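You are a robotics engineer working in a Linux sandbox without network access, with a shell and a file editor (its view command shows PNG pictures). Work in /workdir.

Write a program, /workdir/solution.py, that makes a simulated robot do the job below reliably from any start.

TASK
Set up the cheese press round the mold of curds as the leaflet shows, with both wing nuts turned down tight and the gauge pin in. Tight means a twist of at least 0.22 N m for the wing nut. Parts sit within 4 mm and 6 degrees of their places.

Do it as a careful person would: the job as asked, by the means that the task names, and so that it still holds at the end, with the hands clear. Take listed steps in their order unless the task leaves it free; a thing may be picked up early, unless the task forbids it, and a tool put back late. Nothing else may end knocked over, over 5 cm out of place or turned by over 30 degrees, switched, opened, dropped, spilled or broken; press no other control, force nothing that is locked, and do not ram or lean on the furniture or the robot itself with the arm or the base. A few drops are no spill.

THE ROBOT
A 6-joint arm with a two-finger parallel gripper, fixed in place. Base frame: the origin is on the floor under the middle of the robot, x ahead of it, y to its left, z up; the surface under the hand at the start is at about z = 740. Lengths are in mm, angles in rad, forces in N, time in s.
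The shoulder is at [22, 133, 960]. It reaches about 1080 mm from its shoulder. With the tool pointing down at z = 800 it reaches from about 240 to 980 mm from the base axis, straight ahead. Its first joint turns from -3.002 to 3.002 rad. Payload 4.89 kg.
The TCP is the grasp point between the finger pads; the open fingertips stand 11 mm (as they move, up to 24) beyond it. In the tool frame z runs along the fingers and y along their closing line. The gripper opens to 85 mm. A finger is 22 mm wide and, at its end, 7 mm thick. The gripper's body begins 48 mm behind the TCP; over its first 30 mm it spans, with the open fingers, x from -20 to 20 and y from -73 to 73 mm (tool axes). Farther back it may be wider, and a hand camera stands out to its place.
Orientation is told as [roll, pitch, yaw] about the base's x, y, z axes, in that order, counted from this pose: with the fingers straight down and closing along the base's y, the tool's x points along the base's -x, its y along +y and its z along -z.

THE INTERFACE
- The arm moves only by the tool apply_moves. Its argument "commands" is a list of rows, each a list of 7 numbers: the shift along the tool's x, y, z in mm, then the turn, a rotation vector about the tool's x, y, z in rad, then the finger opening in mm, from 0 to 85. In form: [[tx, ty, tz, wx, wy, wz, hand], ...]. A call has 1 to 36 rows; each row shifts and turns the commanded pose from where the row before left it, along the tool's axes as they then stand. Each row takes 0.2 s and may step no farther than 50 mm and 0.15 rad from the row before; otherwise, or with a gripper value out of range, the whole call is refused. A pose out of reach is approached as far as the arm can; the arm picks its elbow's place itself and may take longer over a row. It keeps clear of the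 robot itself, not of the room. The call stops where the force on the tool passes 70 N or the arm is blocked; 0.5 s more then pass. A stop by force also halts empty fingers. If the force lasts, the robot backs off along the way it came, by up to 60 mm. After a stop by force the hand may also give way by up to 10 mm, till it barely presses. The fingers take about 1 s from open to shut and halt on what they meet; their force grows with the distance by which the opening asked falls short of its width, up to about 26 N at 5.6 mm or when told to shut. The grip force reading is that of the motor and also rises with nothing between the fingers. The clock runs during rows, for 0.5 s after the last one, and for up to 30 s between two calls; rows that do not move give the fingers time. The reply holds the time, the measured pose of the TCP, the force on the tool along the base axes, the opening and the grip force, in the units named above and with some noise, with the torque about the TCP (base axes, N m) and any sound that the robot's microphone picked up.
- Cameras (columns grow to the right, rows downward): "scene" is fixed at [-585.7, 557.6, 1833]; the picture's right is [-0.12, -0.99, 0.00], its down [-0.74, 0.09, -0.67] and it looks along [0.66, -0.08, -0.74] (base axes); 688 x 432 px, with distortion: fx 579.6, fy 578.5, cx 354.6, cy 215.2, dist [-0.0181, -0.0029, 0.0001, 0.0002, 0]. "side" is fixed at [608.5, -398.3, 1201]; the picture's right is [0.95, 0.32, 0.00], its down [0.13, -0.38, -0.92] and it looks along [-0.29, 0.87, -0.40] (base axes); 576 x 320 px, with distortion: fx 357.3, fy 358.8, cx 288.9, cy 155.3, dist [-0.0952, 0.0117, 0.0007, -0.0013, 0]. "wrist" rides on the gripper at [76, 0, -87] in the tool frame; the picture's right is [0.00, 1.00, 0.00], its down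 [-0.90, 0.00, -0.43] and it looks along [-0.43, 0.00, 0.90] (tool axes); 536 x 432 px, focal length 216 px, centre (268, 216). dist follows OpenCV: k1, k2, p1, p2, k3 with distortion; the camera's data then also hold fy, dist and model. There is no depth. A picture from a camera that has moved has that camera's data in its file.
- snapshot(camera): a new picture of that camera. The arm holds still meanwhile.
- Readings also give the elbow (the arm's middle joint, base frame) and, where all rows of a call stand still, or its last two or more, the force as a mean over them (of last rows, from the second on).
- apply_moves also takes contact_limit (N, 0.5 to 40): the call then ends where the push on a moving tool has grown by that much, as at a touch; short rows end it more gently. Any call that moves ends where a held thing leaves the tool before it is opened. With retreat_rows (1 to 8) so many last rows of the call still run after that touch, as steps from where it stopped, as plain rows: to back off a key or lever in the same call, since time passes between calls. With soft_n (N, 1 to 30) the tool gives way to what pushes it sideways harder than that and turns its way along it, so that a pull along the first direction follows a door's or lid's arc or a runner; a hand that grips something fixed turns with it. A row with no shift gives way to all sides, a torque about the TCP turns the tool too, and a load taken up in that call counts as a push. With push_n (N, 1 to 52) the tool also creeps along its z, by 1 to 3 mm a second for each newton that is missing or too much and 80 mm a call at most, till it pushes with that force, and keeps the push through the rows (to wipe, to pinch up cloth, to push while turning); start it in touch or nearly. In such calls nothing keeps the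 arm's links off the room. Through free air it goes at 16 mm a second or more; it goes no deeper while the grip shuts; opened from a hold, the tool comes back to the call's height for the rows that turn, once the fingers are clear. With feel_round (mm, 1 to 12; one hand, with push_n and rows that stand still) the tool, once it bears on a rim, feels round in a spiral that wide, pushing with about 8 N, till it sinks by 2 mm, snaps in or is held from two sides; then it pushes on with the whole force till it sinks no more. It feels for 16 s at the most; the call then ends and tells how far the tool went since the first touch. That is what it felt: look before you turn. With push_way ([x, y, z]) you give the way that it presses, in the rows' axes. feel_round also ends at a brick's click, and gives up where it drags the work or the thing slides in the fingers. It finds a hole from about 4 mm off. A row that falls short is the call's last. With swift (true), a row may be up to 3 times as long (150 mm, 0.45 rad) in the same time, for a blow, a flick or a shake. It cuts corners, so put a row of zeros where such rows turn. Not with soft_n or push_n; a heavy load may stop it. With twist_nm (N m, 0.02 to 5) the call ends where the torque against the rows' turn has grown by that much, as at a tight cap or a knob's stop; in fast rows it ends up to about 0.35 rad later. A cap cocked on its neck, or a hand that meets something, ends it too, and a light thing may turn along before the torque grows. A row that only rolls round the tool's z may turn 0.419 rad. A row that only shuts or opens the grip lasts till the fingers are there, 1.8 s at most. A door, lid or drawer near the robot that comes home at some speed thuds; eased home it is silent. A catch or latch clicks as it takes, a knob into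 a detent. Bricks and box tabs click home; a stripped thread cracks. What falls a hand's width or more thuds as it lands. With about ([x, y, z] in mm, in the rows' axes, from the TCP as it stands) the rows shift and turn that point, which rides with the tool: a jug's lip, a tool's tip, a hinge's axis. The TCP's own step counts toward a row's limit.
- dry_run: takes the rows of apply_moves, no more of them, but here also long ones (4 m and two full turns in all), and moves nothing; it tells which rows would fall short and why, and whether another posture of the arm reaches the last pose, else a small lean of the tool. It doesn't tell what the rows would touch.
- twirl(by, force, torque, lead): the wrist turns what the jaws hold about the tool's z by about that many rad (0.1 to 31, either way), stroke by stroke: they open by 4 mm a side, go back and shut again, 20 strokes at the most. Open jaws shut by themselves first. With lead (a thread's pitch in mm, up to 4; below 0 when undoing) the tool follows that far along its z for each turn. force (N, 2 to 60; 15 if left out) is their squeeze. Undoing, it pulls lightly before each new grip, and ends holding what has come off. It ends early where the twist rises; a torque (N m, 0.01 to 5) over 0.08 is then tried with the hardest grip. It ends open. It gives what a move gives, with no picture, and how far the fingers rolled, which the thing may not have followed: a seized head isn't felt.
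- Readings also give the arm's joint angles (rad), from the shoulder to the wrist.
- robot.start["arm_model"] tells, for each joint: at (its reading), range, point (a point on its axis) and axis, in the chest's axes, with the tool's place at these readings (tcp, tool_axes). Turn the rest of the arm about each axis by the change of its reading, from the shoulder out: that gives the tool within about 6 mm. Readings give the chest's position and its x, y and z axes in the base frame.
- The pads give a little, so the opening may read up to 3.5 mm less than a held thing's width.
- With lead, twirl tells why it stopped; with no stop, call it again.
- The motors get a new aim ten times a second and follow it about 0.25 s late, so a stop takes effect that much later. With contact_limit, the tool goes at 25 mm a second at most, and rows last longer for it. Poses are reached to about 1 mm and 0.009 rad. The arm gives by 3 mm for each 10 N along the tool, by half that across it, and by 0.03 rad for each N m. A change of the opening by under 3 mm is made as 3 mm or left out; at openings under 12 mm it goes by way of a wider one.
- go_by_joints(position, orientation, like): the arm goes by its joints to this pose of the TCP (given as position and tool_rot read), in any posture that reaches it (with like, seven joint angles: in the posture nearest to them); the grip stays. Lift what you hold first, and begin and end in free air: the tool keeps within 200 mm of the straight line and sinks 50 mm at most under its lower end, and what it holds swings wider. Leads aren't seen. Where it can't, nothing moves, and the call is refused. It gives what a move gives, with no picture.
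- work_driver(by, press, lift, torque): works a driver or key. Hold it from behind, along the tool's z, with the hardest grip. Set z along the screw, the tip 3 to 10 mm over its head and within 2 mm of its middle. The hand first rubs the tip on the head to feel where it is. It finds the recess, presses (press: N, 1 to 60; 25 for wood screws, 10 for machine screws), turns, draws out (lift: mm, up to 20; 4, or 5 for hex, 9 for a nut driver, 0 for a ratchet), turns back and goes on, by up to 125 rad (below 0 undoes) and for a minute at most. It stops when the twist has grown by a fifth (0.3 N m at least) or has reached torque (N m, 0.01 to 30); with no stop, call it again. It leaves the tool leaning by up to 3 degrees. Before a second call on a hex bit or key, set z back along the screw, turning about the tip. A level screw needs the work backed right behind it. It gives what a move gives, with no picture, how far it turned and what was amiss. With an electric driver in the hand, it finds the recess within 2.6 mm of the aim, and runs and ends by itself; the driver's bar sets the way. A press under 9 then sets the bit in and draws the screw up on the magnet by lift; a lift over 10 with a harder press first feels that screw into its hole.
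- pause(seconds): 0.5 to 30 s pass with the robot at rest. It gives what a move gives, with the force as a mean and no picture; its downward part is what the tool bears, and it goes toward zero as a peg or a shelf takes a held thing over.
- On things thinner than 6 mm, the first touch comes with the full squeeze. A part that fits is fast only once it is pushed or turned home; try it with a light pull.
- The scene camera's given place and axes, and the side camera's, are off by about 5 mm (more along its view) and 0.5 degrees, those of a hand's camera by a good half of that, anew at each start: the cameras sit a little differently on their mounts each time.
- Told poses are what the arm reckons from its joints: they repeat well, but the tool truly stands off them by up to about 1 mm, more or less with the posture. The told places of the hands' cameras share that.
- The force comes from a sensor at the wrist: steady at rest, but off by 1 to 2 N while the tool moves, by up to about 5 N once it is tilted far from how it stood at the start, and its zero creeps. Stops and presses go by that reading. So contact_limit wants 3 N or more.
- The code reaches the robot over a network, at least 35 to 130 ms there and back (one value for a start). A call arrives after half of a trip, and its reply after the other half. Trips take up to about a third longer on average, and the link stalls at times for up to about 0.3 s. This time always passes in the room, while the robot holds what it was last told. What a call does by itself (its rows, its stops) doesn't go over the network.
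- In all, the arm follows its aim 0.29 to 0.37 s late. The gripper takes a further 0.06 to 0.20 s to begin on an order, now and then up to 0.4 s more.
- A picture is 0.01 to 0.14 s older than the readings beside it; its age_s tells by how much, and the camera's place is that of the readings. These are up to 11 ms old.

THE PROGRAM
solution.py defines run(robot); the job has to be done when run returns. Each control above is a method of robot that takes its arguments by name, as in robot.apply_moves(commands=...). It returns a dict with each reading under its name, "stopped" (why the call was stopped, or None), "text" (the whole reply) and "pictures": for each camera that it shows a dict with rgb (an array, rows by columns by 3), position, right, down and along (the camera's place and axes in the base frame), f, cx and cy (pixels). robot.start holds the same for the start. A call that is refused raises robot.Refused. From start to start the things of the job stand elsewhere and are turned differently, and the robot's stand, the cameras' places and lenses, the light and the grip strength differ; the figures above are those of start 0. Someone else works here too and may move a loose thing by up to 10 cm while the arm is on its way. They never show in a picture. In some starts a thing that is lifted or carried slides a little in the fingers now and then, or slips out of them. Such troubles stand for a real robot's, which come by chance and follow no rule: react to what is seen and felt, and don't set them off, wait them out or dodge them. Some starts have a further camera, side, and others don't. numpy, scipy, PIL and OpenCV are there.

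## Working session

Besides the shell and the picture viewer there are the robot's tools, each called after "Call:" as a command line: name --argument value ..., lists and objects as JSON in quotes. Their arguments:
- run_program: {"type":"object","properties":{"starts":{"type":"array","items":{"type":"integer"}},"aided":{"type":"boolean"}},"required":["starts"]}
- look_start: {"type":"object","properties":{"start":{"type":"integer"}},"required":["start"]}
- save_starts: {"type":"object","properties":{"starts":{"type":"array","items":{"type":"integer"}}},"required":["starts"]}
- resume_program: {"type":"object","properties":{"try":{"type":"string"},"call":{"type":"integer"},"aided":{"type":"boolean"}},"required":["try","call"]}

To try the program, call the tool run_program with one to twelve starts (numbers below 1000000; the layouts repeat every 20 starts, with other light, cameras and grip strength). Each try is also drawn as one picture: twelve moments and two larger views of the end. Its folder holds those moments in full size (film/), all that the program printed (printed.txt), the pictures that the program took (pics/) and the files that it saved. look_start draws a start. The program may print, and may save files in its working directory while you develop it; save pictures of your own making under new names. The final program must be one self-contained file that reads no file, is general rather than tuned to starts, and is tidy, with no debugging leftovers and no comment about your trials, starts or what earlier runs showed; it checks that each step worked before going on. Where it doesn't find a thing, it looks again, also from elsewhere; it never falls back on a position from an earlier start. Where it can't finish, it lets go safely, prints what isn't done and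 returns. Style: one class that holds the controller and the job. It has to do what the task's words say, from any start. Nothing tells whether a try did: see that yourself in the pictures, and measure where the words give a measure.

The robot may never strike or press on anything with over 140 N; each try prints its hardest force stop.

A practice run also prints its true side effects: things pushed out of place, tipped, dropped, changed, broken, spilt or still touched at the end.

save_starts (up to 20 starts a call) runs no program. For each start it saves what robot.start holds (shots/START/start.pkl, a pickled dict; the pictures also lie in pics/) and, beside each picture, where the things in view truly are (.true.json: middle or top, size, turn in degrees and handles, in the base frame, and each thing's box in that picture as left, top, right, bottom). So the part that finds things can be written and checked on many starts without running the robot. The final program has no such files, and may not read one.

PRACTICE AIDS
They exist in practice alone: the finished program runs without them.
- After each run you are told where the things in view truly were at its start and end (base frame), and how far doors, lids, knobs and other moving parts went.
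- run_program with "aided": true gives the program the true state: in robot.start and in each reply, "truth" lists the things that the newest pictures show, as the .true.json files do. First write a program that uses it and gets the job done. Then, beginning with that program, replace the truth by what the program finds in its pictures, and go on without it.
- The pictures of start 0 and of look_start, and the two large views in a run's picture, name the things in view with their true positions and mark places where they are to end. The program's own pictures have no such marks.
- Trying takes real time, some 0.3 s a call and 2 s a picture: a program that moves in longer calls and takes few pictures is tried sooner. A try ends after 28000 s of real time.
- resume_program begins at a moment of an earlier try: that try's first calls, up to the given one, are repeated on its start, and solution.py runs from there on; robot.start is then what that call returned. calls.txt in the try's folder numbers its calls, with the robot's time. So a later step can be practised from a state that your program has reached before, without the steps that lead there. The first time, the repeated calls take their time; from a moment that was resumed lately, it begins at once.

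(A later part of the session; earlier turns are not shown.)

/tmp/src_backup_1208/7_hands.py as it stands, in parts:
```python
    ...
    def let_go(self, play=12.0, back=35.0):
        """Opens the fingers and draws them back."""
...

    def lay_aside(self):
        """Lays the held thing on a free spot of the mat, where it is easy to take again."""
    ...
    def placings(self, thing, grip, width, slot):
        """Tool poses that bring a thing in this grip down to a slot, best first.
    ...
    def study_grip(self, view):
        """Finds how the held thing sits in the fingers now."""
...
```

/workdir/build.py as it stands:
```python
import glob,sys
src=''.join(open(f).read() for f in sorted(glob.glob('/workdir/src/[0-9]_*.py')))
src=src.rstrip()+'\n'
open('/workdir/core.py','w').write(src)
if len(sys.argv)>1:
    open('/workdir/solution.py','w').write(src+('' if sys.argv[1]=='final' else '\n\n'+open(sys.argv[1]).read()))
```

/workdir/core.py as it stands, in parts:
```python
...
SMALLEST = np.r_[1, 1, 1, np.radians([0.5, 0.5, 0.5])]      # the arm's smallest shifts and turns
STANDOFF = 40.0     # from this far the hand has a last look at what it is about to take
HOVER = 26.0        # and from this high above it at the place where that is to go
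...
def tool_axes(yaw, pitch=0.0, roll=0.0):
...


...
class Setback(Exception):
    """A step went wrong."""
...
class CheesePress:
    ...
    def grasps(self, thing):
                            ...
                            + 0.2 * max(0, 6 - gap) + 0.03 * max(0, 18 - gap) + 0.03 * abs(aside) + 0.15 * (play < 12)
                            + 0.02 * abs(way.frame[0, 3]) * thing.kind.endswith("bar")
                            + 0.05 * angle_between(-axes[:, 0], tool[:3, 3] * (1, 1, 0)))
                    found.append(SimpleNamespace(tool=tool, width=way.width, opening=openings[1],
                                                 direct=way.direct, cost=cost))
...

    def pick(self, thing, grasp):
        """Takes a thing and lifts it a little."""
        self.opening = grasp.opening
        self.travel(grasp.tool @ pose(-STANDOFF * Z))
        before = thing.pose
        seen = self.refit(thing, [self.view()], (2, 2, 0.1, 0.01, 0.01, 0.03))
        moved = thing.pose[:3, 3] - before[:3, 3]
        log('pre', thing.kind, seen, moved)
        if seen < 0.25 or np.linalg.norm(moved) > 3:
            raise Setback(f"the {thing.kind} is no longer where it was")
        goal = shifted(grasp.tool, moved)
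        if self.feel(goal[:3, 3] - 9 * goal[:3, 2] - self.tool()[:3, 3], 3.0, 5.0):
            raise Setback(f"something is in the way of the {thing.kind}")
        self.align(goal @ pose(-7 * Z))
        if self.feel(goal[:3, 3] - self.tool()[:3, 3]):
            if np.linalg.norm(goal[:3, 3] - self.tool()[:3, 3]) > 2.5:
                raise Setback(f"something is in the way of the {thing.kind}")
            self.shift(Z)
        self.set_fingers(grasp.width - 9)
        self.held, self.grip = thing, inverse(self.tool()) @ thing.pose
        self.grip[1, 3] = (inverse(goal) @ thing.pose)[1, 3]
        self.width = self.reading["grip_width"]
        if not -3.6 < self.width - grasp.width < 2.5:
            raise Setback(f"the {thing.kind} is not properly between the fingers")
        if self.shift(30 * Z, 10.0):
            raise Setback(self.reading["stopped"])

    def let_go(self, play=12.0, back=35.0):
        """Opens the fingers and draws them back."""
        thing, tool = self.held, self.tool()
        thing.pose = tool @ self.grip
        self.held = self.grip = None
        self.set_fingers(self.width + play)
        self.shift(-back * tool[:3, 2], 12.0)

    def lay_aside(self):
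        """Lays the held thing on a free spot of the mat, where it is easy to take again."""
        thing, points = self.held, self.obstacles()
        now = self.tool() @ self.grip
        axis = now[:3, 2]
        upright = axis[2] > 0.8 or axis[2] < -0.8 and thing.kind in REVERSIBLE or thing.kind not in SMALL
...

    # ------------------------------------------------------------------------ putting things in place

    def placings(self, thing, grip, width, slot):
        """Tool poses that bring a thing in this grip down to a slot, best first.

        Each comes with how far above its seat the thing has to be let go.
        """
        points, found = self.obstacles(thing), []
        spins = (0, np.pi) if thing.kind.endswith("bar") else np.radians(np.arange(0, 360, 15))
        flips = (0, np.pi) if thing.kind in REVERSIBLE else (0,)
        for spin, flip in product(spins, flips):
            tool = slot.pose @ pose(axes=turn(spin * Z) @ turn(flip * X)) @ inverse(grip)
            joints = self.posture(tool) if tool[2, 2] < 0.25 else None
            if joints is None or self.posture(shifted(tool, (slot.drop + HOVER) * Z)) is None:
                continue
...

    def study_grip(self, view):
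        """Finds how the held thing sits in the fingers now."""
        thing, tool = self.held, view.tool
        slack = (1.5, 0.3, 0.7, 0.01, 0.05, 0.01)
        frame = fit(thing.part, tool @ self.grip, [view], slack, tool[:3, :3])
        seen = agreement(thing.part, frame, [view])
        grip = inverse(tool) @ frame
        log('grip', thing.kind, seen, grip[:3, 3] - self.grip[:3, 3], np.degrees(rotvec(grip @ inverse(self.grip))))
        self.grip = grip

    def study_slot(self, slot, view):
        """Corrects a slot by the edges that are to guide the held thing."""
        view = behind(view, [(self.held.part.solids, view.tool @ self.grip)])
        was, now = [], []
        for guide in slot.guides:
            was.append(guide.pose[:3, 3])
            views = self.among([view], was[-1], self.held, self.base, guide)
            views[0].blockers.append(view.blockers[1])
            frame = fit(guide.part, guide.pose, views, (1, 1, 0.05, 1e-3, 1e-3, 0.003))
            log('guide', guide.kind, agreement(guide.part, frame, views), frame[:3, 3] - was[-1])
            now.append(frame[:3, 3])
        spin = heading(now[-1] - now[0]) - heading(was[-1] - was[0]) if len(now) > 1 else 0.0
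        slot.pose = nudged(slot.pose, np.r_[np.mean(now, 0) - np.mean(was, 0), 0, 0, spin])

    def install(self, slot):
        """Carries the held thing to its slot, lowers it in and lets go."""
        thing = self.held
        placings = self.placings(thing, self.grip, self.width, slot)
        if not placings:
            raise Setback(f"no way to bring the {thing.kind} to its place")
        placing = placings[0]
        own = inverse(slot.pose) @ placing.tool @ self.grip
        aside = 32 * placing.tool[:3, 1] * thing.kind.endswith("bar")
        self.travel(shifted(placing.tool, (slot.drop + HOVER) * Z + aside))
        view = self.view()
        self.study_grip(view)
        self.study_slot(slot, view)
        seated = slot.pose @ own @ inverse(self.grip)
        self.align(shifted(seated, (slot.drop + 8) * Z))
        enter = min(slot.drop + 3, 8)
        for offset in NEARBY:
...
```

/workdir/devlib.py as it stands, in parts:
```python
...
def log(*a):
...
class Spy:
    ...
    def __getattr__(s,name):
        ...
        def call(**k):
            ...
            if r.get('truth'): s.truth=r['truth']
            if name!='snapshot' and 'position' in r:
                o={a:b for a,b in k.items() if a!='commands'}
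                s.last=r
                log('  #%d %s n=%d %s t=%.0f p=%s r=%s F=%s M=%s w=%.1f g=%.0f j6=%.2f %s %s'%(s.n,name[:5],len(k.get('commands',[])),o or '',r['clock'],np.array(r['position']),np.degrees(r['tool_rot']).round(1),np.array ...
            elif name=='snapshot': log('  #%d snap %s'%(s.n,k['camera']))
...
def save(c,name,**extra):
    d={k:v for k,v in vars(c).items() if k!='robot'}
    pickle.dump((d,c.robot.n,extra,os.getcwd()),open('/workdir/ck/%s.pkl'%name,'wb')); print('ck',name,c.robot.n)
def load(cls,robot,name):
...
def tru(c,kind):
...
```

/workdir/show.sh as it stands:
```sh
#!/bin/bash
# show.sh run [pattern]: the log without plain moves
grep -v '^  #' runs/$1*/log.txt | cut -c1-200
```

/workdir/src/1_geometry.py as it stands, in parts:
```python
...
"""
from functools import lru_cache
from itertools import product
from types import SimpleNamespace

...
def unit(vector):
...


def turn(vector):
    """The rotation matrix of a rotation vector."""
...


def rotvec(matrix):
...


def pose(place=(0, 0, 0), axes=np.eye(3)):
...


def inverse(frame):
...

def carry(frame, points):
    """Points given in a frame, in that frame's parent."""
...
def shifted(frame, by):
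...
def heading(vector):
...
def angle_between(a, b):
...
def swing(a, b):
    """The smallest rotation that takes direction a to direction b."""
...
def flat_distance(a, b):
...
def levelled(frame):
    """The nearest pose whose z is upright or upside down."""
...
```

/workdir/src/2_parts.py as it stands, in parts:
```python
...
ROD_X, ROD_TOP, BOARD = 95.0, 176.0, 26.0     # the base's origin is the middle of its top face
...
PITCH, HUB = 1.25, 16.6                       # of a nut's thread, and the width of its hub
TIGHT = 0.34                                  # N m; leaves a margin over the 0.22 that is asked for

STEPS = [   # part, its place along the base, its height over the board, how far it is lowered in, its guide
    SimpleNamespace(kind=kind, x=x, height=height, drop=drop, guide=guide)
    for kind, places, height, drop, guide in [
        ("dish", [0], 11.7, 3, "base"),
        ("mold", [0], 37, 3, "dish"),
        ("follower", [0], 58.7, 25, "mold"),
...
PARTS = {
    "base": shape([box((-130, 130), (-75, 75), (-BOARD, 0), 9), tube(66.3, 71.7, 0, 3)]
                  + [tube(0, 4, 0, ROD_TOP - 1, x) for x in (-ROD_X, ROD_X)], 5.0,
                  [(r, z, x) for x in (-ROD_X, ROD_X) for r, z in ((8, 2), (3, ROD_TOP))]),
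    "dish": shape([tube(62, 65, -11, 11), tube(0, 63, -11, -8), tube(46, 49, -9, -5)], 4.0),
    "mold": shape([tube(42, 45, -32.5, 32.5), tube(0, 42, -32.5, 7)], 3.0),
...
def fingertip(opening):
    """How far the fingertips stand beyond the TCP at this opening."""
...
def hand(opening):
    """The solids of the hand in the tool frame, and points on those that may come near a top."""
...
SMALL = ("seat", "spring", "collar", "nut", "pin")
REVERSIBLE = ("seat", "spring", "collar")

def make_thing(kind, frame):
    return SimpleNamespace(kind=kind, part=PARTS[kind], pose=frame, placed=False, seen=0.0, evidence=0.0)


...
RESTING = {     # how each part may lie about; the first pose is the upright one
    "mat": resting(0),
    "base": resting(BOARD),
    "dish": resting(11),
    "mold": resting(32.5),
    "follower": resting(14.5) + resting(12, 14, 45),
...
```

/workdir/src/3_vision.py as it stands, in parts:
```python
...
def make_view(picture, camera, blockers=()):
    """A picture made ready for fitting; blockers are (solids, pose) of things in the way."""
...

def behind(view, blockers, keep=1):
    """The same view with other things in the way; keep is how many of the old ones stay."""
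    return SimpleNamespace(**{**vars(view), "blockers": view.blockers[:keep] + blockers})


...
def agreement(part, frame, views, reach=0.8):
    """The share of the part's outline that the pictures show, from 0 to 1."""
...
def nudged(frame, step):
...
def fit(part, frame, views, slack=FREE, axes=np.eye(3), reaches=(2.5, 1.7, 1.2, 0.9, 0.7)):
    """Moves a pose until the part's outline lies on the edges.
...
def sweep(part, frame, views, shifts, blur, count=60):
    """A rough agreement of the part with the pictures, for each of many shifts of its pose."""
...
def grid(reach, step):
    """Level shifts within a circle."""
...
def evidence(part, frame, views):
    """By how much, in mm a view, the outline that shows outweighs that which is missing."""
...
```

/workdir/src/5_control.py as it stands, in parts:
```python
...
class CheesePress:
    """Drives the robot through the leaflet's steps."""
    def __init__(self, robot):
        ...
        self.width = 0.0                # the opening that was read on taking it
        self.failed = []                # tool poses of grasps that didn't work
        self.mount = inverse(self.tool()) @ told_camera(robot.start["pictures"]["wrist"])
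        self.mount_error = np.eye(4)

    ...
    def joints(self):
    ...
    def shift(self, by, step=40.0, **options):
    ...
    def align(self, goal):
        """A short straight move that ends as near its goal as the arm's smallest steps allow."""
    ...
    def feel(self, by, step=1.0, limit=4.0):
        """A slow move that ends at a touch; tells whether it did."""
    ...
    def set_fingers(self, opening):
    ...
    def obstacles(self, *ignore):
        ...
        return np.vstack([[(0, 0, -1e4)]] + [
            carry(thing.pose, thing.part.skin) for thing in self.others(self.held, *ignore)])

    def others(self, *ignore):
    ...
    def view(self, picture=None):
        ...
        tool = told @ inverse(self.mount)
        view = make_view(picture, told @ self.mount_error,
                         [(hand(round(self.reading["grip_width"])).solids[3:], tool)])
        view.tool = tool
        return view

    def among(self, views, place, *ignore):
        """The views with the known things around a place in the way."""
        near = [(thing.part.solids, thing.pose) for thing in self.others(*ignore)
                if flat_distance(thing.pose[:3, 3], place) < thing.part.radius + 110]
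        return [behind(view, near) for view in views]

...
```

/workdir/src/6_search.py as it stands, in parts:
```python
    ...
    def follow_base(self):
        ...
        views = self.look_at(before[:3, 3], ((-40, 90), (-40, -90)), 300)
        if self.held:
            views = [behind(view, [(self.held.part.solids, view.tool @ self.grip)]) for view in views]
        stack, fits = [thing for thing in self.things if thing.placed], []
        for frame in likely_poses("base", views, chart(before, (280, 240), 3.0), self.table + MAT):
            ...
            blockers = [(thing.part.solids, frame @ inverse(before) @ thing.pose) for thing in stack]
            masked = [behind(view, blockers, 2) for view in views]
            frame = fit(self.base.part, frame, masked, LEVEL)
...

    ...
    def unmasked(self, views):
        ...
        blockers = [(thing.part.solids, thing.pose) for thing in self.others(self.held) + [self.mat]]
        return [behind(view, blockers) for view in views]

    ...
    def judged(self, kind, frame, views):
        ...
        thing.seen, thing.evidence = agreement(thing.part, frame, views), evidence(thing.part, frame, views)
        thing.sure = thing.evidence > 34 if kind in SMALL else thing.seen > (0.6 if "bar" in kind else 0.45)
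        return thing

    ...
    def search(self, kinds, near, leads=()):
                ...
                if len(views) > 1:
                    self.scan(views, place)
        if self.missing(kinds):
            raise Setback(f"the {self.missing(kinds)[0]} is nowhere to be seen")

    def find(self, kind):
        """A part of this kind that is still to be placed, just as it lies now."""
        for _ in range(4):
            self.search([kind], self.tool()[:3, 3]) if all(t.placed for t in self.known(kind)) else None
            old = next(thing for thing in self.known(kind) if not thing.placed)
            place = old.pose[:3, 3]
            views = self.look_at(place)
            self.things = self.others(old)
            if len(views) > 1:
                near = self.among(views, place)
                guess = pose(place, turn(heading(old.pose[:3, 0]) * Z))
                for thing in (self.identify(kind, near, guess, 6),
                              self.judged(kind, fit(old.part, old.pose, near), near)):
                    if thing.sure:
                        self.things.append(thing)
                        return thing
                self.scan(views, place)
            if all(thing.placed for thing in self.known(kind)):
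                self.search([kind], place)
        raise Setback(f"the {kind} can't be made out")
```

```bash
cd /workdir; python3 - <<'EOF'
import re
def sub(path, old, new, count=1):
    s=open(path).read(); assert old in s, (path, old); open(path,'w').write(s.replace(old,new,count))
sub('src/3_vision.py','def behind(view, blockers, keep=1):\n    """The same view with other things in the way; keep is how many of the old ones stay."""',
 'def behind(view, blockers, keep=2):\n    """The same view with other things in the way; the first two, the hand and its load, stay."""')
sub('src/5_control.py','''        view = make_view(picture, told @ self.mount_error,
                         [(hand(round(self.reading["grip_width"])).solids[3:], tool)])
''','''        load = (self.held.part.solids, tool @ self.grip) if self.held else ([], tool)
        view = make_view(picture, told @ self.mount_error,
                         [(hand(round(self.reading["grip_width"])).solids[3:], tool), load])
''')
sub('src/5_control.py','for thing in self.others(*ignore)\n                if flat','for thing in self.others(self.held, *ignore)\n                if flat')
sub('src/5_control.py','''        self.failed = []                # tool poses of grasps that didn't work
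''','''        self.failed = []                # tool poses of grasps that didn't work
        self.firm = 0                   # how many nuts in a row have proved tight
''')
sub('src/6_search.py','''        if self.held:
            views = [behind(view, [(self.held.part.solids, view.tool @ self.grip)]) for view in views]
''','')
sub('src/6_search.py','behind(view, blockers, 2)','behind(view, blockers)')
sub('src/6_search.py','''                    self.scan(views, place)
        if self.missing(kinds):
            raise Setback(f"the {self.missing(kinds)[0]} is nowhere to be seen")
''','''                    self.scan(views, place)
''')
s=open('src/6_search.py').read()
s=s[:s.index('    def find(self, kind):')]+'''    def find(self, kind):
        """A part of this kind that is still to be placed, just as it lies now."""
        place = self.tool()[:3, 3]
        for _ in range(4):
            if all(thing.step for thing in self.known(kind)):
                self.search([kind], place)
            old = next((thing for thing in self.known(kind) if not thing.step), None)
            if old is None:
                break
            place = old.pose[:3, 3]
            views = self.look_at(place)
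            self.things = self.others(old)
            if len(views) > 1:
                near = self.among(views, place)
                guess = pose(place, turn(heading(old.pose[:3, 0]) * Z))
                for thing in (self.identify(kind, near, guess, 6),
                              self.judged(kind, fit(old.part, old.pose, near), near)):
                    if thing.sure:
                        self.things.append(thing)
                        return thing
                self.scan(views, place)
        raise Setback(f"the {kind} is nowhere to be seen")

'''
s=s.replace('thing.placed','thing.step')
open('src/6_search.py','w').write(s)
sub('src/2_parts.py','''    return SimpleNamespace(kind=kind, part=PARTS[kind], pose=frame, placed=False, seen=0.0, evidence=0.0)''',
'''    """A part at a pose. Once it is in place it gets its step; turned and twist are a nut's progress."""
    return SimpleNamespace(kind=kind, part=PARTS[kind], pose=frame, step=None, turned=0.0, twist=0.0)''')
sub('src/2_parts.py','TIGHT = 0.34 ','TIGHT = 0.32 ')

s=open('src/7_hands.py').read()
head=s[:s.index('    def pick(self')]
lay=s[s.index('    def let_go(self'):s.index('    # ------------------------------------------------------------------------ putting')]
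plac=s[s.index('    def placings(self'):s.index('    def study_grip(')]
head=head.replace('''                            + 0.05 * angle_between(-axes[:, 0], tool[:3, 3] * (1, 1, 0)))''',
'''                            + 0.05 * angle_between(-axes[:, 0], tool[:3, 3] * (1, 1, 0))
                            + sum(abs((tool - other) * (20, 20, 20, 1)).max() < 5 for other in self.failed))''')
pick='''    def pick(self, thing, grasp):
        """Takes a thing, after a last look at it, and lifts it a little."""
        self.failed.append(grasp.tool)
        self.opening = grasp.opening
        self.travel(grasp.tool @ pose(-STANDOFF * Z))
        views = self.among([self.view()], thing.pose[:3, 3], thing)
        frame = fit(thing.part, thing.pose, views, (2, 2, 0.1, 0.01, 0.01, 0.03))
        if agreement(thing.part, frame, views) < 0.25 or flat_distance(frame[:3, 3], thing.pose[:3, 3]) > 3:
            raise Setback(f"the {thing.kind} is no longer where it was")
        goal, thing.pose = frame @ inverse(thing.pose) @ grasp.tool, frame
        self.reach(goal, grasp)
        self.set_fingers(grasp.width - 9)
        if not -3.6 < self.reading["grip_width"] - grasp.width < 2.5:
            raise Setback(f"the {thing.kind} is not properly between the fingers")
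        tool = self.tool()
        squared = pose(tool[:3, 3], swing(tool[:3, 1], goal[:3, 1]) @ tool[:3, :3])
        self.held, self.grip, self.width = thing, inverse(squared) @ frame, self.reading["grip_width"]
        self.grip[1, 3] = (inverse(goal) @ frame)[1, 3]
        if self.shift(30 * Z, 10.0):
            raise Setback(self.reading["stopped"])
        self.failed.pop()

    def reach(self, goal, grasp):
        """Brings the open fingers gently round a thing; where they have to go low, they feel for the floor."""
        room, shut = self.headroom(goal, grasp.opening), self.headroom(goal, grasp.width)
        low = shut < 1.5
        if not self.feel(carry(goal, -9 * Z) - self.tool()[:3, 3], 3.0, 5.0):
            self.align(goal @ pose(-7 * Z))
            touched = self.feel(7 * goal[:3, 2]) or low and self.feel(-(room + 3) * Z)
            if (goal[:3, 3] - self.tool()[:3, 3]) @ goal[:3, 2] < 2.5:
                if touched or low:
                    self.shift((room - shut + 0.5) * Z)
                return
        raise Setback("something is in the way of the fingers")

    def take(self, step):
        """Gets a step's part into the fingers, in a grip from which it can be put in its place."""
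        for _ in range(4):
            thing = self.find(step.kind)
            grasps, slot = list(islice(self.grasps(thing), 40)), self.slot(step)
            if not grasps:
                self.things = self.others(thing) + [thing]
                raise Setback(f"the {thing.kind} can't be got at")
            for grasp in [grasp for grasp in grasps if grasp.direct][:12]:
                if self.placings(thing, inverse(grasp.tool) @ thing.pose, grasp.width, slot):
                    return self.pick(thing, grasp)
            self.pick(thing, grasps[0])
            self.lay_aside()
        raise Setback(f"no grip on the {step.kind} would do")

'''
put='''    # ------------------------------------------------------------------------ putting things in place

    def slot(self, step):
        """Where a step's part is to sit: as near the middle as the things that guide it allow."""
        guides = self.known(step.guide)
        if step.guide == "rod":
            guides = [make_thing("rod", self.base.pose @ pose((x, 0, ROD_TOP)))
                      for x in ([step.x] if step.x else [-ROD_X, ROD_X])]
        ideal = self.base.pose @ pose((step.x, 0, step.height))
        off = (np.mean([guide.pose[:3, 3] for guide in guides], axis=0) - ideal[:3, 3]) * (1, 1, 0)
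        off -= unit(off) * min(0.5, np.linalg.norm(off))
        return SimpleNamespace(pose=shifted(ideal, off), drop=step.drop, guides=guides)

'''+plac+'''    def study_grip(self, view):
        """How the held thing sits in the fingers, and whether it has slid there."""
        part, frame, views = self.held.part, view.tool @ self.grip, [behind(view, [], 1)]
        axes = view.tool[:3, :3]
        kept = fit(part, frame, views, (1.0, 0.3, 0.1, 0.01, 0.01, 0.01), axes)
        shifts, rough = grid(12, 1.0)[:, [0, 2, 1]] @ axes.T, []
        for angle in np.arange(-0.5, 0.51, 0.1):
            swung = view.tool @ pose(axes=turn(angle * Y)) @ self.grip
            swung = shifted(swung, (frame - swung)[:3, 3] * (self.held.kind in SMALL))
            scores = sweep(part, swung, views, shifts, 1.3) - 0.004 * np.linalg.norm(shifts, axis=1)
            rough.append((scores.max() - 0.05 * abs(angle), shifted(swung, shifts[scores.argmax()])))
        slid = fit(part, max(rough, key=lambda item: item[0])[1], views, (3, 0.3, 3, 0.01, 0.1, 0.01), axes)
        has_slid = agreement(part, slid, views) > agreement(part, kept, views) + 0.12
        return inverse(view.tool) @ (slid if has_slid else kept), has_slid

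    def study_slot(self, slot, view):
        """Corrects a slot by the edges that are to guide the held thing, as seen from above."""
        was, now = [guide.pose[:3, 3] for guide in slot.guides], []
        for guide in slot.guides:
            views = self.among([view], guide.pose[:3, 3], self.base, guide)
            frame = fit(guide.part, guide.pose, views, (1, 1, 0.05, 1e-3, 1e-3, 0.003))
            trusted = view.tool[2, 2] < -0.7 and agreement(guide.part, frame, views) > 0.3
            now.append((frame if trusted else guide.pose)[:3, 3])
        spin = heading(now[-1] - now[0]) - heading(was[-1] - was[0]) if len(now) > 1 else 0.0
        slot.pose = nudged(slot.pose, np.r_[np.mean(now, 0) - np.mean(was, 0), 0, 0, spin])

    def shows_press(self, view):
        """Whether a view shows the base and all that is on it where they were."""
        stack = [self.base] + [thing for thing in self.things if thing.step]
        return sum(evidence(thing.part, thing.pose, self.among([view], thing.pose[:3, 3], thing))
                   for thing in stack) > 0

    def aim(self, step):
        """Carries the held thing over its slot; returns that slot and the placing that fits what is seen."""
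        thing, followed = self.held, False
        for _ in range(4):
            slot = self.slot(step)
            placing = next(iter(self.placings(thing, self.grip, self.width, slot)), None)
            if placing is None:
                break
            own = inverse(slot.pose) @ placing.tool @ self.grip
            hover = shifted(placing.tool, (slot.drop + HOVER) * Z + 32 * placing.tool[:3, 1] * (thing.kind in BARS))
            over_rods = self.base.pose[2, 3] + ROD_TOP + 15 - carry(hover @ self.grip, thing.part.skin)[:, 2].min()
            for lift in (over_rods, 0) if over_rods > 15 else (0,):
                self.travel(shifted(hover, lift * Z))
                view = self.view()
                grip, has_slid = self.study_grip(view)
                if has_slid:
                    self.grip = grip
                    break
                if not followed and not self.shows_press(view):
                    self.follow_base()
                    followed = True
                    break
            else:
                self.study_slot(slot, view)
                self.grip, placing.tool = grip, slot.pose @ own @ inverse(grip)
                return slot, placing
        raise Setback(f"the {thing.kind} can't be brought to its place")

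    def tap(self, seated, start, end):
        """Comes down over a pose, from one height above it toward another, till it touches.

        Returns the height that is left, and the way that the touch has pushed the hand aside.
        """
        rise = seated[2, 3] + start - self.tool()[2, 3]
        if rise > 1:
            self.shift(rise * Z)
        self.align(shifted(seated, start * Z))
        place, force = self.tool()[:3, 3], self.force()
        self.feel((end - start) * Z)
        aside = self.tool()[:3, 3] - place + 0.15 * (self.force() - force)
        return self.tool()[2, 3] - seated[2, 3], aside[:2]

    def lower(self, slot, placing):
        """Feels the held thing's way down to its seat, by taps at the likeliest places."""
        kind, seated = self.held.kind, placing.tool
        rim, end, enough = slot.drop, placing.short or -1.5, placing.short + min(2, slot.drop / 2)
        self.align(shifted(seated, (rim + 12) * Z))
        if kind == "nut":       # it sinks so little that the rod's tip has to be felt first
            rim = self.tap(shifted(seated, 4.5 * seated[:3, 1]), rim + 6, rim - 7)[0]
            end, enough = rim - 5, rim - 2
        spins = np.array([-1, 0, 1] if kind in BARS else [0])
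        taps = np.vstack([grid(3.3, 1.0) + (*(seated[:2, 3].round() - seated[:2, 3]), spin) for spin in spins])
        holes = np.vstack([grid(3.6, 0.5) + spin * Z for spin in np.unique(np.r_[spins, spins / 2])])
        apart = holes - taps[:, None]
        misses = np.linalg.norm(apart[..., :2], axis=2) + 0.8 * abs(apart[..., 2])
        chances = np.exp(-0.5 * ((holes / (1.3, 1.3, 0.7)) ** 2).sum(1))
        start, tried, patience = rim + 4, [], 6
        while len(tried) < 24 and patience:
            best = (np.exp(-(misses / 0.9) ** 2) @ chances).argmax()
            tool = nudged(seated, np.r_[taps[best, :2], 0, 0, 0, taps[best, 2] * SMALLEST[5]])
            left, aside = self.tap(tool, start, end)
            if left <= enough or not self.holding():
                return
            tried.append((left, tool))
            chances *= 1 - 0.95 * np.exp(-(misses[best] / 1.0) ** 4)
            if np.linalg.norm(aside) > 0.45:
                chances *= np.where(apart[best, :, :2] @ aside > 0, 1, 0.3)
            if rim - left > min(slot.drop / 4, 4):
                chances *= np.where(misses[best] < 1.7, 1, 0.02)
            patience -= patience < 6 or rim - left > min(slot.drop / 4, 4) or slot.drop < 4
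            start = min(left + 4, rim + 4)
        if patience == 6:
            raise Setback(f"the {kind} doesn't go in")
        self.tap(min(tried, key=lambda item: item[0])[1], start, end)

    def check(self, thing, slot):
        """Looks whether a thing that was let go has come to rest in its slot."""
        place = slot.pose[:3, 3]
        views = self.among(self.look_at(place, ((0, 55), (0, -55))), place, thing)
        if not views:
            raise Setback(f"the {thing.kind} can't be looked at")
        spins = np.arange(0, np.pi, 0.26) if thing.kind == "nut" else [0]
        seat = pose(place, levelled(thing.pose)[:3, :3])
        fits = [fit(thing.part, seat @ pose(axes=turn(spin * Z)), views, (1.5, 1.5, 0.7, 0.02, 0.02, 0.3))
                for spin in spins]
        caught = [fit(thing.part, shifted(seat, z * Z), views, (2, 2, 2, 0.1, 0.1, 0.3))
                  for z in np.arange(6, slot.drop + 4, 4.0)]
        scores = [agreement(thing.part, frame, views) for frame in fits] + [
            agreement(thing.part, frame, views) - 0.1 for frame in caught]
        thing.pose = (fits + caught)[np.argmax(scores)]
        off = thing.pose[:3, 3] - place
        if max(scores) < 0.3 or np.hypot(*off[:2]) > 3 or abs(off[2]) > 3:
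            raise Setback(f"the {thing.kind} is not in its place")
        thing.pose = levelled(shifted(thing.pose, -off[2] * Z))

    def install(self, step):
        """Does one of the leaflet's steps."""
        self.take(step)
        thing = self.held
        slot, placing = self.aim(step)
        self.lower(slot, placing)
        self.let_go()
        self.check(thing, slot)
        thing.step = step
        if thing.kind == "nut":
            self.turn_down(thing)

'''
open('src/7_hands.py','w').write(head+pick+lay+put)

open('src/8_job.py','w').write('''    # ------------------------------------------------------------------------ tightening

    def stroke(self, nut):
        """Pinches a nut's hub and turns it by half a turn, or till it is tight."""
        zero, first = self.reading["torque"][2], self.joints()[5]
        last = min(first + np.pi, self.arm.limits[5, 1] - 0.15)
        self.set_fingers(HUB - 8)
        if not self.holding():
            raise Setback("the nut is not between the fingers")
        if nut.twist < 0.15:
            self.roll(last - first, PITCH, 0.25, rest=2, twist_nm=0.15)
        early = nut.turned < 2 * np.pi and self.joints()[5] < last - 0.3
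        step = 0.06
        while not early and self.reading["torque"][2] - zero < TIGHT and self.joints()[5] < last - 0.1:
            self.roll(step, PITCH, 0.1, rest=2)
            step = np.clip(TIGHT - self.reading["torque"][2] + zero, 0.06, 0.25)
            if not self.holding():
                raise Setback("the nut has left the fingers")
        if early:
            self.roll(first - self.joints()[5] - 0.3 * (first > -2.5), rest=1)
        angle, nut.twist = self.joints()[5] - first, (self.reading["torque"][2] - zero) * (not early)
        nut.turned += angle
        nut.pose = nudged(nut.pose, np.r_[0, 0, -PITCH * angle / (2 * np.pi), 0, 0, -angle])
        nut.pose[2, 3] = max(nut.pose[2, 3], self.base.pose[2, 3] + ROD_TOP)
        self.set_fingers(50)
        if early:
            raise Setback("the nut doesn't run on its thread")

    def turn_down(self, nut):
        """Turns a nut down by three half turns at most, and counts it as firm if it hardly gave."""
        def grip():
            tools = [pose(nut.pose[:3, 3] + (fingertip(HUB) - 5) * Z, tool_axes(heading(side * nut.pose[:3, 0])))
                     for side in (1, -1)]
            return min(tools, key=lambda tool: np.inf if self.posture(tool) is None else self.posture(tool)[5])

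        self.opening, turned = 50.0, nut.turned
        self.travel(shifted(grip(), 30 * Z))
        views = self.among([self.view()], nut.pose[:3, 3], nut)
        fits = [fit(nut.part, nut.pose @ pose(axes=turn(spin * Z)), views, (0.5, 0.5, 0.3, 0.01, 0.01, 0.3))
                for spin in (0, 0.35, -0.35, 0.7)]
        frame = max(fits, key=lambda frame: agreement(nut.part, frame, views))
        if agreement(nut.part, frame, views) < 0.25:
            nut.step, self.firm = None, 0
            raise Setback("the nut is no longer on its rod")
        nut.pose[:3, :3] = levelled(frame)[:3, :3]
        self.travel(shifted(grip(), 14 * Z))
        self.align(shifted(grip(), 14 * Z))
        if self.feel(-14 * Z, 2.0, 5.0):
            raise Setback("something is in the way of the fingers")
        for count in range(3):
            if count:
                self.roll(-np.pi, rest=2)
            self.stroke(nut)
            if nut.twist >= TIGHT:
                break
        self.shift(30 * Z)
        self.firm = self.firm + 1 if nut.twist >= TIGHT and nut.turned - turned < 0.8 else 0

    def tighten(self):
        """Turns the nuts down by turns, so that the bars stay level, till both stay tight."""
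        nuts = sorted(self.known("nut"), key=lambda nut: nut.turned)
        for nut in nuts * 10:
            self.turn_down(nut)
            if self.firm == 2:
                return
        raise Setback("the nuts don't get tight")

    # ------------------------------------------------------------------------ the job

    def recover(self):
        """Frees the hand after a setback."""
        tool = self.tool()
        if self.held and self.holding():
            self.shift(10 * Z, 5.0)
            return self.lay_aside()
        if self.held:
            place = carry(tool, self.grip[:3, 3])
            place[2] = self.floor(place[None])[0]
            self.held.pose = pose(place) @ RESTING[self.held.kind][0]
            self.held = self.grip = None
        self.set_fingers(max(self.opening, self.reading["grip_width"] + 6))
        self.feel(-30 * tool[:3, 2], 5.0, 10.0)

    def steps_left(self):
        done = [thing.step for thing in self.things]
        return [step for step in STEPS if step not in done]

    def advance(self):
        """Does the next thing that is due."""
        step = self.steps_left()[0]
        if self.mat is None:
            self.find_base()
            self.survey(self.calibrate_camera())
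        elif step.kind == "pin" and self.firm < 2:
            self.tighten()
        else:
            self.install(step)

    def give_up(self, reason):
        """Lets go safely and tells what isn't done."""
        with suppress(Setback, self.robot.Refused):
            self.recover()
        if self.held:
            self.feel(-400 * Z, 3.0, 5.0)
            self.let_go()
        left = [step.kind for step in self.steps_left()]
        print(f"Not finished, as {reason}. Not in place: {', '.join(left)}."
              + " The wing nuts are not tight." * (self.firm < 2))

    def work(self):
        """Goes through the leaflet; after a setback the step is tried anew."""
        setbacks, troubled = Counter(), False
        while self.steps_left():
            stage = len(self.steps_left())
            try:
                if troubled:
                    self.recover()
                self.advance()
                troubled = False
            except (Setback, self.robot.Refused) as setback:
                setbacks[stage], troubled = setbacks[stage] + 1, True
                if setbacks[stage] > 7:
                    self.give_up(setback)
                    break
        self.shift(max(0, self.table + 380 - self.tool()[2, 3]) * Z)


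def run(robot):
    CheesePress(robot).work()
''')
sub('src/1_geometry.py','from functools import lru_cache\nfrom itertools import product\n','from collections import Counter\nfrom contextlib import suppress\nfrom functools import lru_cache\nfrom itertools import islice, product\n')
sub('src/2_parts.py','REVERSIBLE =','BARS = ("press bar", "top bar")\nREVERSIBLE =')
sub('src/6_search.py','"bar" in kind','kind in BARS')
s=open('src/7_hands.py').read().replace('thing.kind.endswith("bar")','(thing.kind in BARS)').replace('if (thing.kind in BARS) else','if thing.kind in BARS else'); open('src/7_hands.py','w').write(s)
EOF
python3 build.py; python3 -c "import core"; python3 -m pyflakes core.py 2>&1 | head; python3 -c "
import pickle;d=pickle.load(open('shots/2/start.pkl','rb'));print(d['arm_model'])"
```

```text
python3.13: No module named pyflakes
{'at': [0.4592, 0.06493, 0.0, 1.82666, 1.89141, 1.56992, 0.45885], 'range': [[-2.96706, 2.96706], [-1.65806, 1.95477], [0.0, 0.0], [0.03491, 2.86234], [-1.15192, 4.76475], [-2.96706, 2.96706], [-3.05433, 3.05433]], 'point': [[60.0, 0.0, 0.0], [-1.2, 123.7, 0.0], [-1.2, 123.7, 0.0], [81.6, 18.5, 424.1], [415.1, 183.4, 300.5], [358.8, 297.2, 300.5], [448.4, 341.6, 200.5]], 'axis': [[0.0, 0.0, 1.0], [-0.4432, 0.8964, 0.0], [0.0, 0.0, 0.0], [-0.4432, 0.8964, 0.0], [0.4432, -0.8964, 0.0], [-0.8964, -0.4432, 0.0002], [-0.0005, 0.0006, -1.0]], 'slides': [False, False, False, False, False, False, False], 'tcp': [448.3, 341.7, 58.4], 'tool_axes': [[-1.0, -0.0004, 0.0005], [-0.0004, 1.0, 0.0006], [-0.0005, 0.0006, -1.0]]}
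```

```bash
cd /workdir; cat >> devlib.py <<'EOF'

import sys,functools,traceback
def brief(v):
    if isinstance(v,(float,np.floating)): return '%.2f'%v
    if isinstance(v,(list,tuple)): return '('+' '.join(brief(x) for x in v)+')'
    return str(v).replace('\n','')
def watch(cls,spec,G):
    """log expressions over the locals of methods when they return or raise"""
    M=sys.monitoring; M.use_tool_id(3,'dev'); codes={}
    def report(name,frame,ret,how=''):
        L=dict(G,**dict(frame.f_locals),ret=ret,tru=tru); out=[]
        for e in spec[name].split(';'):
            try: out.append(brief(eval(e,L)))
            except Exception as x: out.append('?')
        log('#%d'%L['self'].robot.n,name+how,*out)
    def on_return(code,off,ret): report(codes[code],sys._getframe(1),ret)
    M.register_callback(3,M.events.PY_RETURN,on_return)
    for name in spec:
        f=getattr(cls,name); codes[f.__code__]=name; M.set_local_events(3,f.__code__,M.events.PY_RETURN)
        def wrap(f=f,name=name):
            @functools.wraps(f)
            def g(*a,**k):
                try: return f(*a,**k)
                except Exception as e:
                    tb=e.__traceback__.tb_next
                    report(name,tb.tb_frame,None,' FAILED[%s]'%e); raise
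            return g
        setattr(cls,name,wrap())
def near_truth(c,thing):
    ts=tru(c,thing.kind) if c.robot.truth else []
    if not ts: return '-'
    t=min(ts,key=lambda t:np.linalg.norm(np.array(t[0])-thing.pose[:3,3]))
    return 'err%s T%s'%((thing.pose[:3,3]-t[0]).round(1),t[2])
SPEC={
 'calibrate_camera':'self.table;self.base.pose[:3,3];self.mount_error[:3,3];[agreement(self.base.part,self.base.pose,[v]) for v in views]',
 'survey':'self.missing(LARGE+SMALL);[(t.kind,near_truth(self,t)) for t in self.things if t.kind in LARGE+SMALL]',
 'follow_base':'seen;ret',
 'scan':'place;self.missing(LARGE+SMALL)',
 'find':'kind;ret.seen;ret.evidence;ret.pose[:3,3];"axis";ret.pose[2,2];near_truth(self,ret)',
 'take':'step.kind;len(grasps);grasp.direct;grasp.cost',
 'pick':'thing.kind;"z";grasp.tool[:3,2];"seen";agreement(thing.part,frame,views);"w";grasp.width;self.reading["grip_width"];"grip";self.grip[:3,3]',
 'reach':'room;shut;touched;self.tool()[:3,3]-goal[:3,3]',
 'lay_aside':'thing.kind;spot;upright',
 'study_grip':'self.held.kind;has_slid;agreement(part,kept,views);agreement(part,slid,views);(inverse(view.tool)@kept-self.grip)[:3,3];(inverse(view.tool)@slid-self.grip)[:3,3];np.degrees(rotvec(inverse(view.tool)@slid@inverse(self.grip)))',
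 'study_slot':'agreement(guide.part,frame,views);np.array(now)-np.array(was)',
 'shows_press':'ret;sum(evidence(t.part,t.pose,self.among([view],t.pose[:3,3],t)) for t in stack)',
 'aim':'thing.kind;placing.short;placing.tool[:3,2]',
 'tap':'seated[:2,3];start;end;ret',
 'check':'thing.kind;max(scores[:len(fits)]);max(scores[len(fits):]+[0]);off;carry(inverse(self.base.pose),thing.pose[:3,3]);near_truth(self,thing)',
 'stroke':'first;angle;nut.twist;nut.turned;early',
 'turn_down':'agreement(nut.part,frame,views);fits.index(frame);self.firm;near_truth(self,nut)',
 'recover':'',
 'advance':'step.kind;self.reading["clock"];time.time()-T0',
}
T0=time.time()
def drive(G,robot,ck=None,prepare=None,spec={}):
    """run the job with logging and a checkpoint after each step; ck resumes from one"""
    cls=G['CheesePress']; G=dict(G,near_truth=near_truth,time=time,T0=T0)
    watch(cls,dict(SPEC,**spec),G)
    advance=cls.advance; tag=os.path.basename(os.getcwd())[:3]
    def stepped(c):
        advance(c); keep(c,'%s_%d'%(tag,c.robot.n))
    cls.advance=stepped
    if ck:
        c,_=load(cls,robot,ck); c.reading=robot.start if 'position' in robot.start else c.reading
        for t in c.things+[c.mat]: t.part=G['PARTS'][t.kind]
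    else: c=cls(Spy(robot))
    if prepare: prepare(c)
    c.work()
def keep(c,name):
    d={k:v for k,v in vars(c).items() if k!='robot'}
    d['reading']={k:v for k,v in d['reading'].items() if k!='pictures'}
    pickle.dump((d,c.robot.n,{},os.getcwd()),open('/workdir/ck/%s.pkl'%name,'wb'))
EOF
cat > tdev.py <<'EOF'
import sys; sys.path.insert(0,"/workdir")
import devlib
def run(robot):
    devlib.drive(globals(),robot)
EOF
cat > t7.py <<'EOF'
import sys; sys.path.insert(0,"/workdir")
import devlib
def prepare(c):
    c.failed=[]; c.firm=0
    steps=list(STEPS)
    for t in c.things:
        t.turned=t.twist=0.0; t.step=None
        if t.placed:
            x=carry(inverse(c.base.pose),t.pose[:3,3])[0]
            t.step=min([s for s in STEPS if s.kind==t.kind],key=lambda s:abs(s.x-x))
        if t.kind=='pin': t.pose=pose([*t.pose[:2,3],752+73])
        if t.kind=='nut': t.pose=levelled(t.pose)
    print([s.kind for s in c.steps_left()],[(t.kind,t.pose[:3,3].round(1)) for t in c.things if t.kind in('nut','pin','stand')])
def run(robot):
    devlib.drive(globals(),robot,'nut2_2',prepare)
EOF
python3 build.py t7.py; python3 -c "
import pickle,sys
d=pickle.load(open('ck/nut2_2.pkl','rb'))
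print(d[1:],[(t.kind,t.placed) for t in d[0]['things']],list(d[0]))"
```

```text
(451, {}, '/workdir/runs/018_start2') [('base', False), ('dish', True), ('mold', True), ('follower', True), ('pusher', True), ('press bar', True), ('top bar', True), ('seat', True), ('spring', True), ('collar', True), ('seat', True), ('spring', True), ('collar', True), ('pin', False), ('nut', True), ('nut', True), ('stand', False), ('leaflet', False)] ['reading', 'turning', 'arm', 'opening', 'table', 'base', 'mat', 'things', 'held', 'grip', 'width', 'mount', 'mount_error']
```

Call:
resume_program --try "018_start2" --call 451 --aided true

```text
start 2: the program ran to its end; ended at 1197 s after 214 calls; force stops 0; side effects: none; picture: runs/021_start2/film.png
truly, at the start (base frame, mm): cheese press base middle [573.0, 582.0, 853.0], turned 133.0 degrees; whey dish middle [406.0, 760.0, 763.0], turned -45.0 degrees; curd mold middle [265.0, 803.0, 784.0], turned -45.0 degrees; follower disc middle [293.0, 654.0, 766.0], turned -45.0 degrees; pusher block middle [179.0, 679.0, 771.0], turned -32.0 degrees; press bar middle [374.0, 492.0, 760.0], turned -18.0 degrees; top bar middle [802.0, 421.0, 758.0], turned -45.0 degrees; spring seat middle [626.0, 173.0, 744.0], turned 2.0 degrees; press spring middle [781.0, 365.0, 768.0], turned -108.0 degrees; brass collar middle [780.0, 274.0, 756.0], turned -148.0 degrees; spring seat middle [589.0, 308.0, 756.0], turned -68.0 degrees; press spring middle [542.0, 292.0, 768.0], turned 157.0 degrees; brass collar middle [621.0, 233.0, 756.0], turned 60.0 degrees; gauge pin middle [707.0, 205.0, 792.0], turned -45.0 degrees; wing nut middle [663.0, 304.0, 760.0], turned 31.0 degrees; wing nut middle [694.0, 447.0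, 760.0], turned -142.0 degrees
truly, at the end (base frame, mm): cheese press base middle [572.0, 583.0, 853.0], turned 133.0 degrees; whey dish middle [572.0, 582.0, 790.0], turned -110.0 degrees; curd mold middle [571.0, 583.0, 815.0], turned -98.0 degrees; follower disc middle [571.0, 584.0, 837.0], turned -83.0 degrees; pusher block middle [571.0, 584.0, 850.0], turned -88.0 degrees; press bar middle [573.0, 583.0, 877.0], turned -47.0 degrees; top bar middle [572.0, 583.0, 931.0], turned -47.0 degrees; spring seat middle [637.0, 514.0, 889.0], turned 5.0 degrees; press spring middle [637.0, 513.0, 909.0], turned -98.0 degrees; brass collar middle [637.0, 514.0, 941.0], turned -107.0 degrees; spring seat middle [508.0, 653.0, 889.0], turned -66.0 degrees; press spring middle [509.0, 653.0, 909.0], turned 103.0 degrees; brass collar middle [508.0, 653.0, 941.0], turned 43.0 degrees; gauge pin middle [572.0, 584.0, 925.0], turned 7.0 degrees; wing nut middle [637.0, 513.0, 955.0], turned -171.0 degrees; wing nut middle [508.0, 652.0, 955.0], turned 146.0 degrees
['pin'] [('pin', array([707., 205., 825.])), ('nut', array([637.1, 513.5, 960.9])), ('nut', array([507.6, 652.6, 960.7])), ('stand', array([707., 205., 759.]))]
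```

```bash
cd /workdir; ./show.sh 021; ls ck | tail -30
```

```text
#459 stroke -2.71 3.14 -0.03 3.14 False
#463 stroke -2.71 3.15 0.02 6.29 False
#467 stroke -2.71 3.14 0.05 9.43 False
#468 turn_down 0.54 0 0 err[ 0.1  0.5 -1. ] T0
#477 stroke -1.75 3.15 -0.01 3.15 False
#481 stroke -1.75 3.14 0.01 6.29 False
#485 stroke -1.74 3.14 0.00 9.43 False
#486 turn_down 0.63 0 0 err[-0.4  0.6 -1.2] T0
#494 stroke -2.71 3.14 -0.01 12.57 False
#498 stroke -2.72 3.15 -0.02 15.72 False
#502 stroke -2.71 3.14 0.02 18.86 False
#503 turn_down 0.56 0 0 err[ 0.1  0.5 -0.9] T0
#512 stroke -1.78 3.15 0.03 12.57 False
#516 stroke -1.78 3.14 0.04 15.72 False
#520 stroke -1.78 3.15 0.04 18.87 False
#521 turn_down 0.60 0 0 err[-0.4  0.6 -1. ] T0
#530 stroke -2.71 3.15 -0.06 22.01 False
#534 stroke -2.70 3.14 0.01 25.15 False
#538 stroke -2.70 3.14 0.01 28.29 False
#539 turn_down 0.55 0 0 err[ 0.1  0.5 -0.7] T0
#548 stroke -1.79 3.15 0.01 22.01 False
#552 stroke -1.78 3.14 0.05 25.16 False
#556 stroke -1.79 3.15 0.09 28.30 False
#557 turn_down 0.58 0 0 err[-0.4  0.6 -0.9] T0
#567 stroke -2.72 3.15 0.12 31.44 False
#574 stroke -2.72 0.60 1.59 32.04 False
#575 turn_down 0.55 0 0 err[ 0.1  0.5 -0.5] T0
#601 stroke -1.77 3.11 0.24 31.41 False
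#611 stroke -1.80 0.59 0.90 32.01 False
#612 turn_down 0.53 0 0 err[-0.4  0.6 -0.6] T0
#623 stroke -2.73 0.54 0.83 32.58 False
#624 turn_down 0.51 ? 1 err[ 0.1  0.5 -0.6] T0
#636 stroke -1.84 0.64 0.97 32.64 False
#637 turn_down 0.40 ? 2 err[-0.4  0.6 -0.8] T0
#637 advance pin 1142.60 4001.85
#643 find pin 0.69 83.32 [706.39 205.87 824.86] axis 1.00 err[-0.6  0.9 32.9] T0
#649 reach 67.48 66.75 False [-0.72  0.36  0.19]
#651 pick pin z [-0. -0. -1.] seen 0.46 w 18 18.00 grip [-0.    0.   19.05]
#651 take pin 40 True 0.01
#653 study_grip pin False 0.51 0.52 [ 0.11 -0.02  0.01] [-0.81 -0.    1.25] [-0.35  0.   -0.  ]
#653 shows_press True 1282.02
#653 study_slot 0.67 [[-0.81  0.61 -0.01]]
#653 aim pin 0.00 [ 0. -0. -1.]
#658 tap [571. 584.] 56 -1.50 (-0.15 [ 0.7  -0.15])
#664 check pin 0.60 0.50 [0.1  1.03 0.15] [ -1.68   0.6  179.99] err[-0.4  0.6 33. ] T0
#664 advance pin 1194.80 4201.02
021_637.pkl
021_664.pkl
a17.pkl
b17.pkl
c17.pkl
collar_2.pkl
dish_2.pkl
follower_2.pkl
mold_2.pkl
nut1_2.pkl
nut2_2.pkl
nut2held_2.pkl
pressbar_2.pkl
pusher_2.pkl
seat_2.pkl
spring_2.pkl
tight_2.pkl
topbar_2.pkl
```

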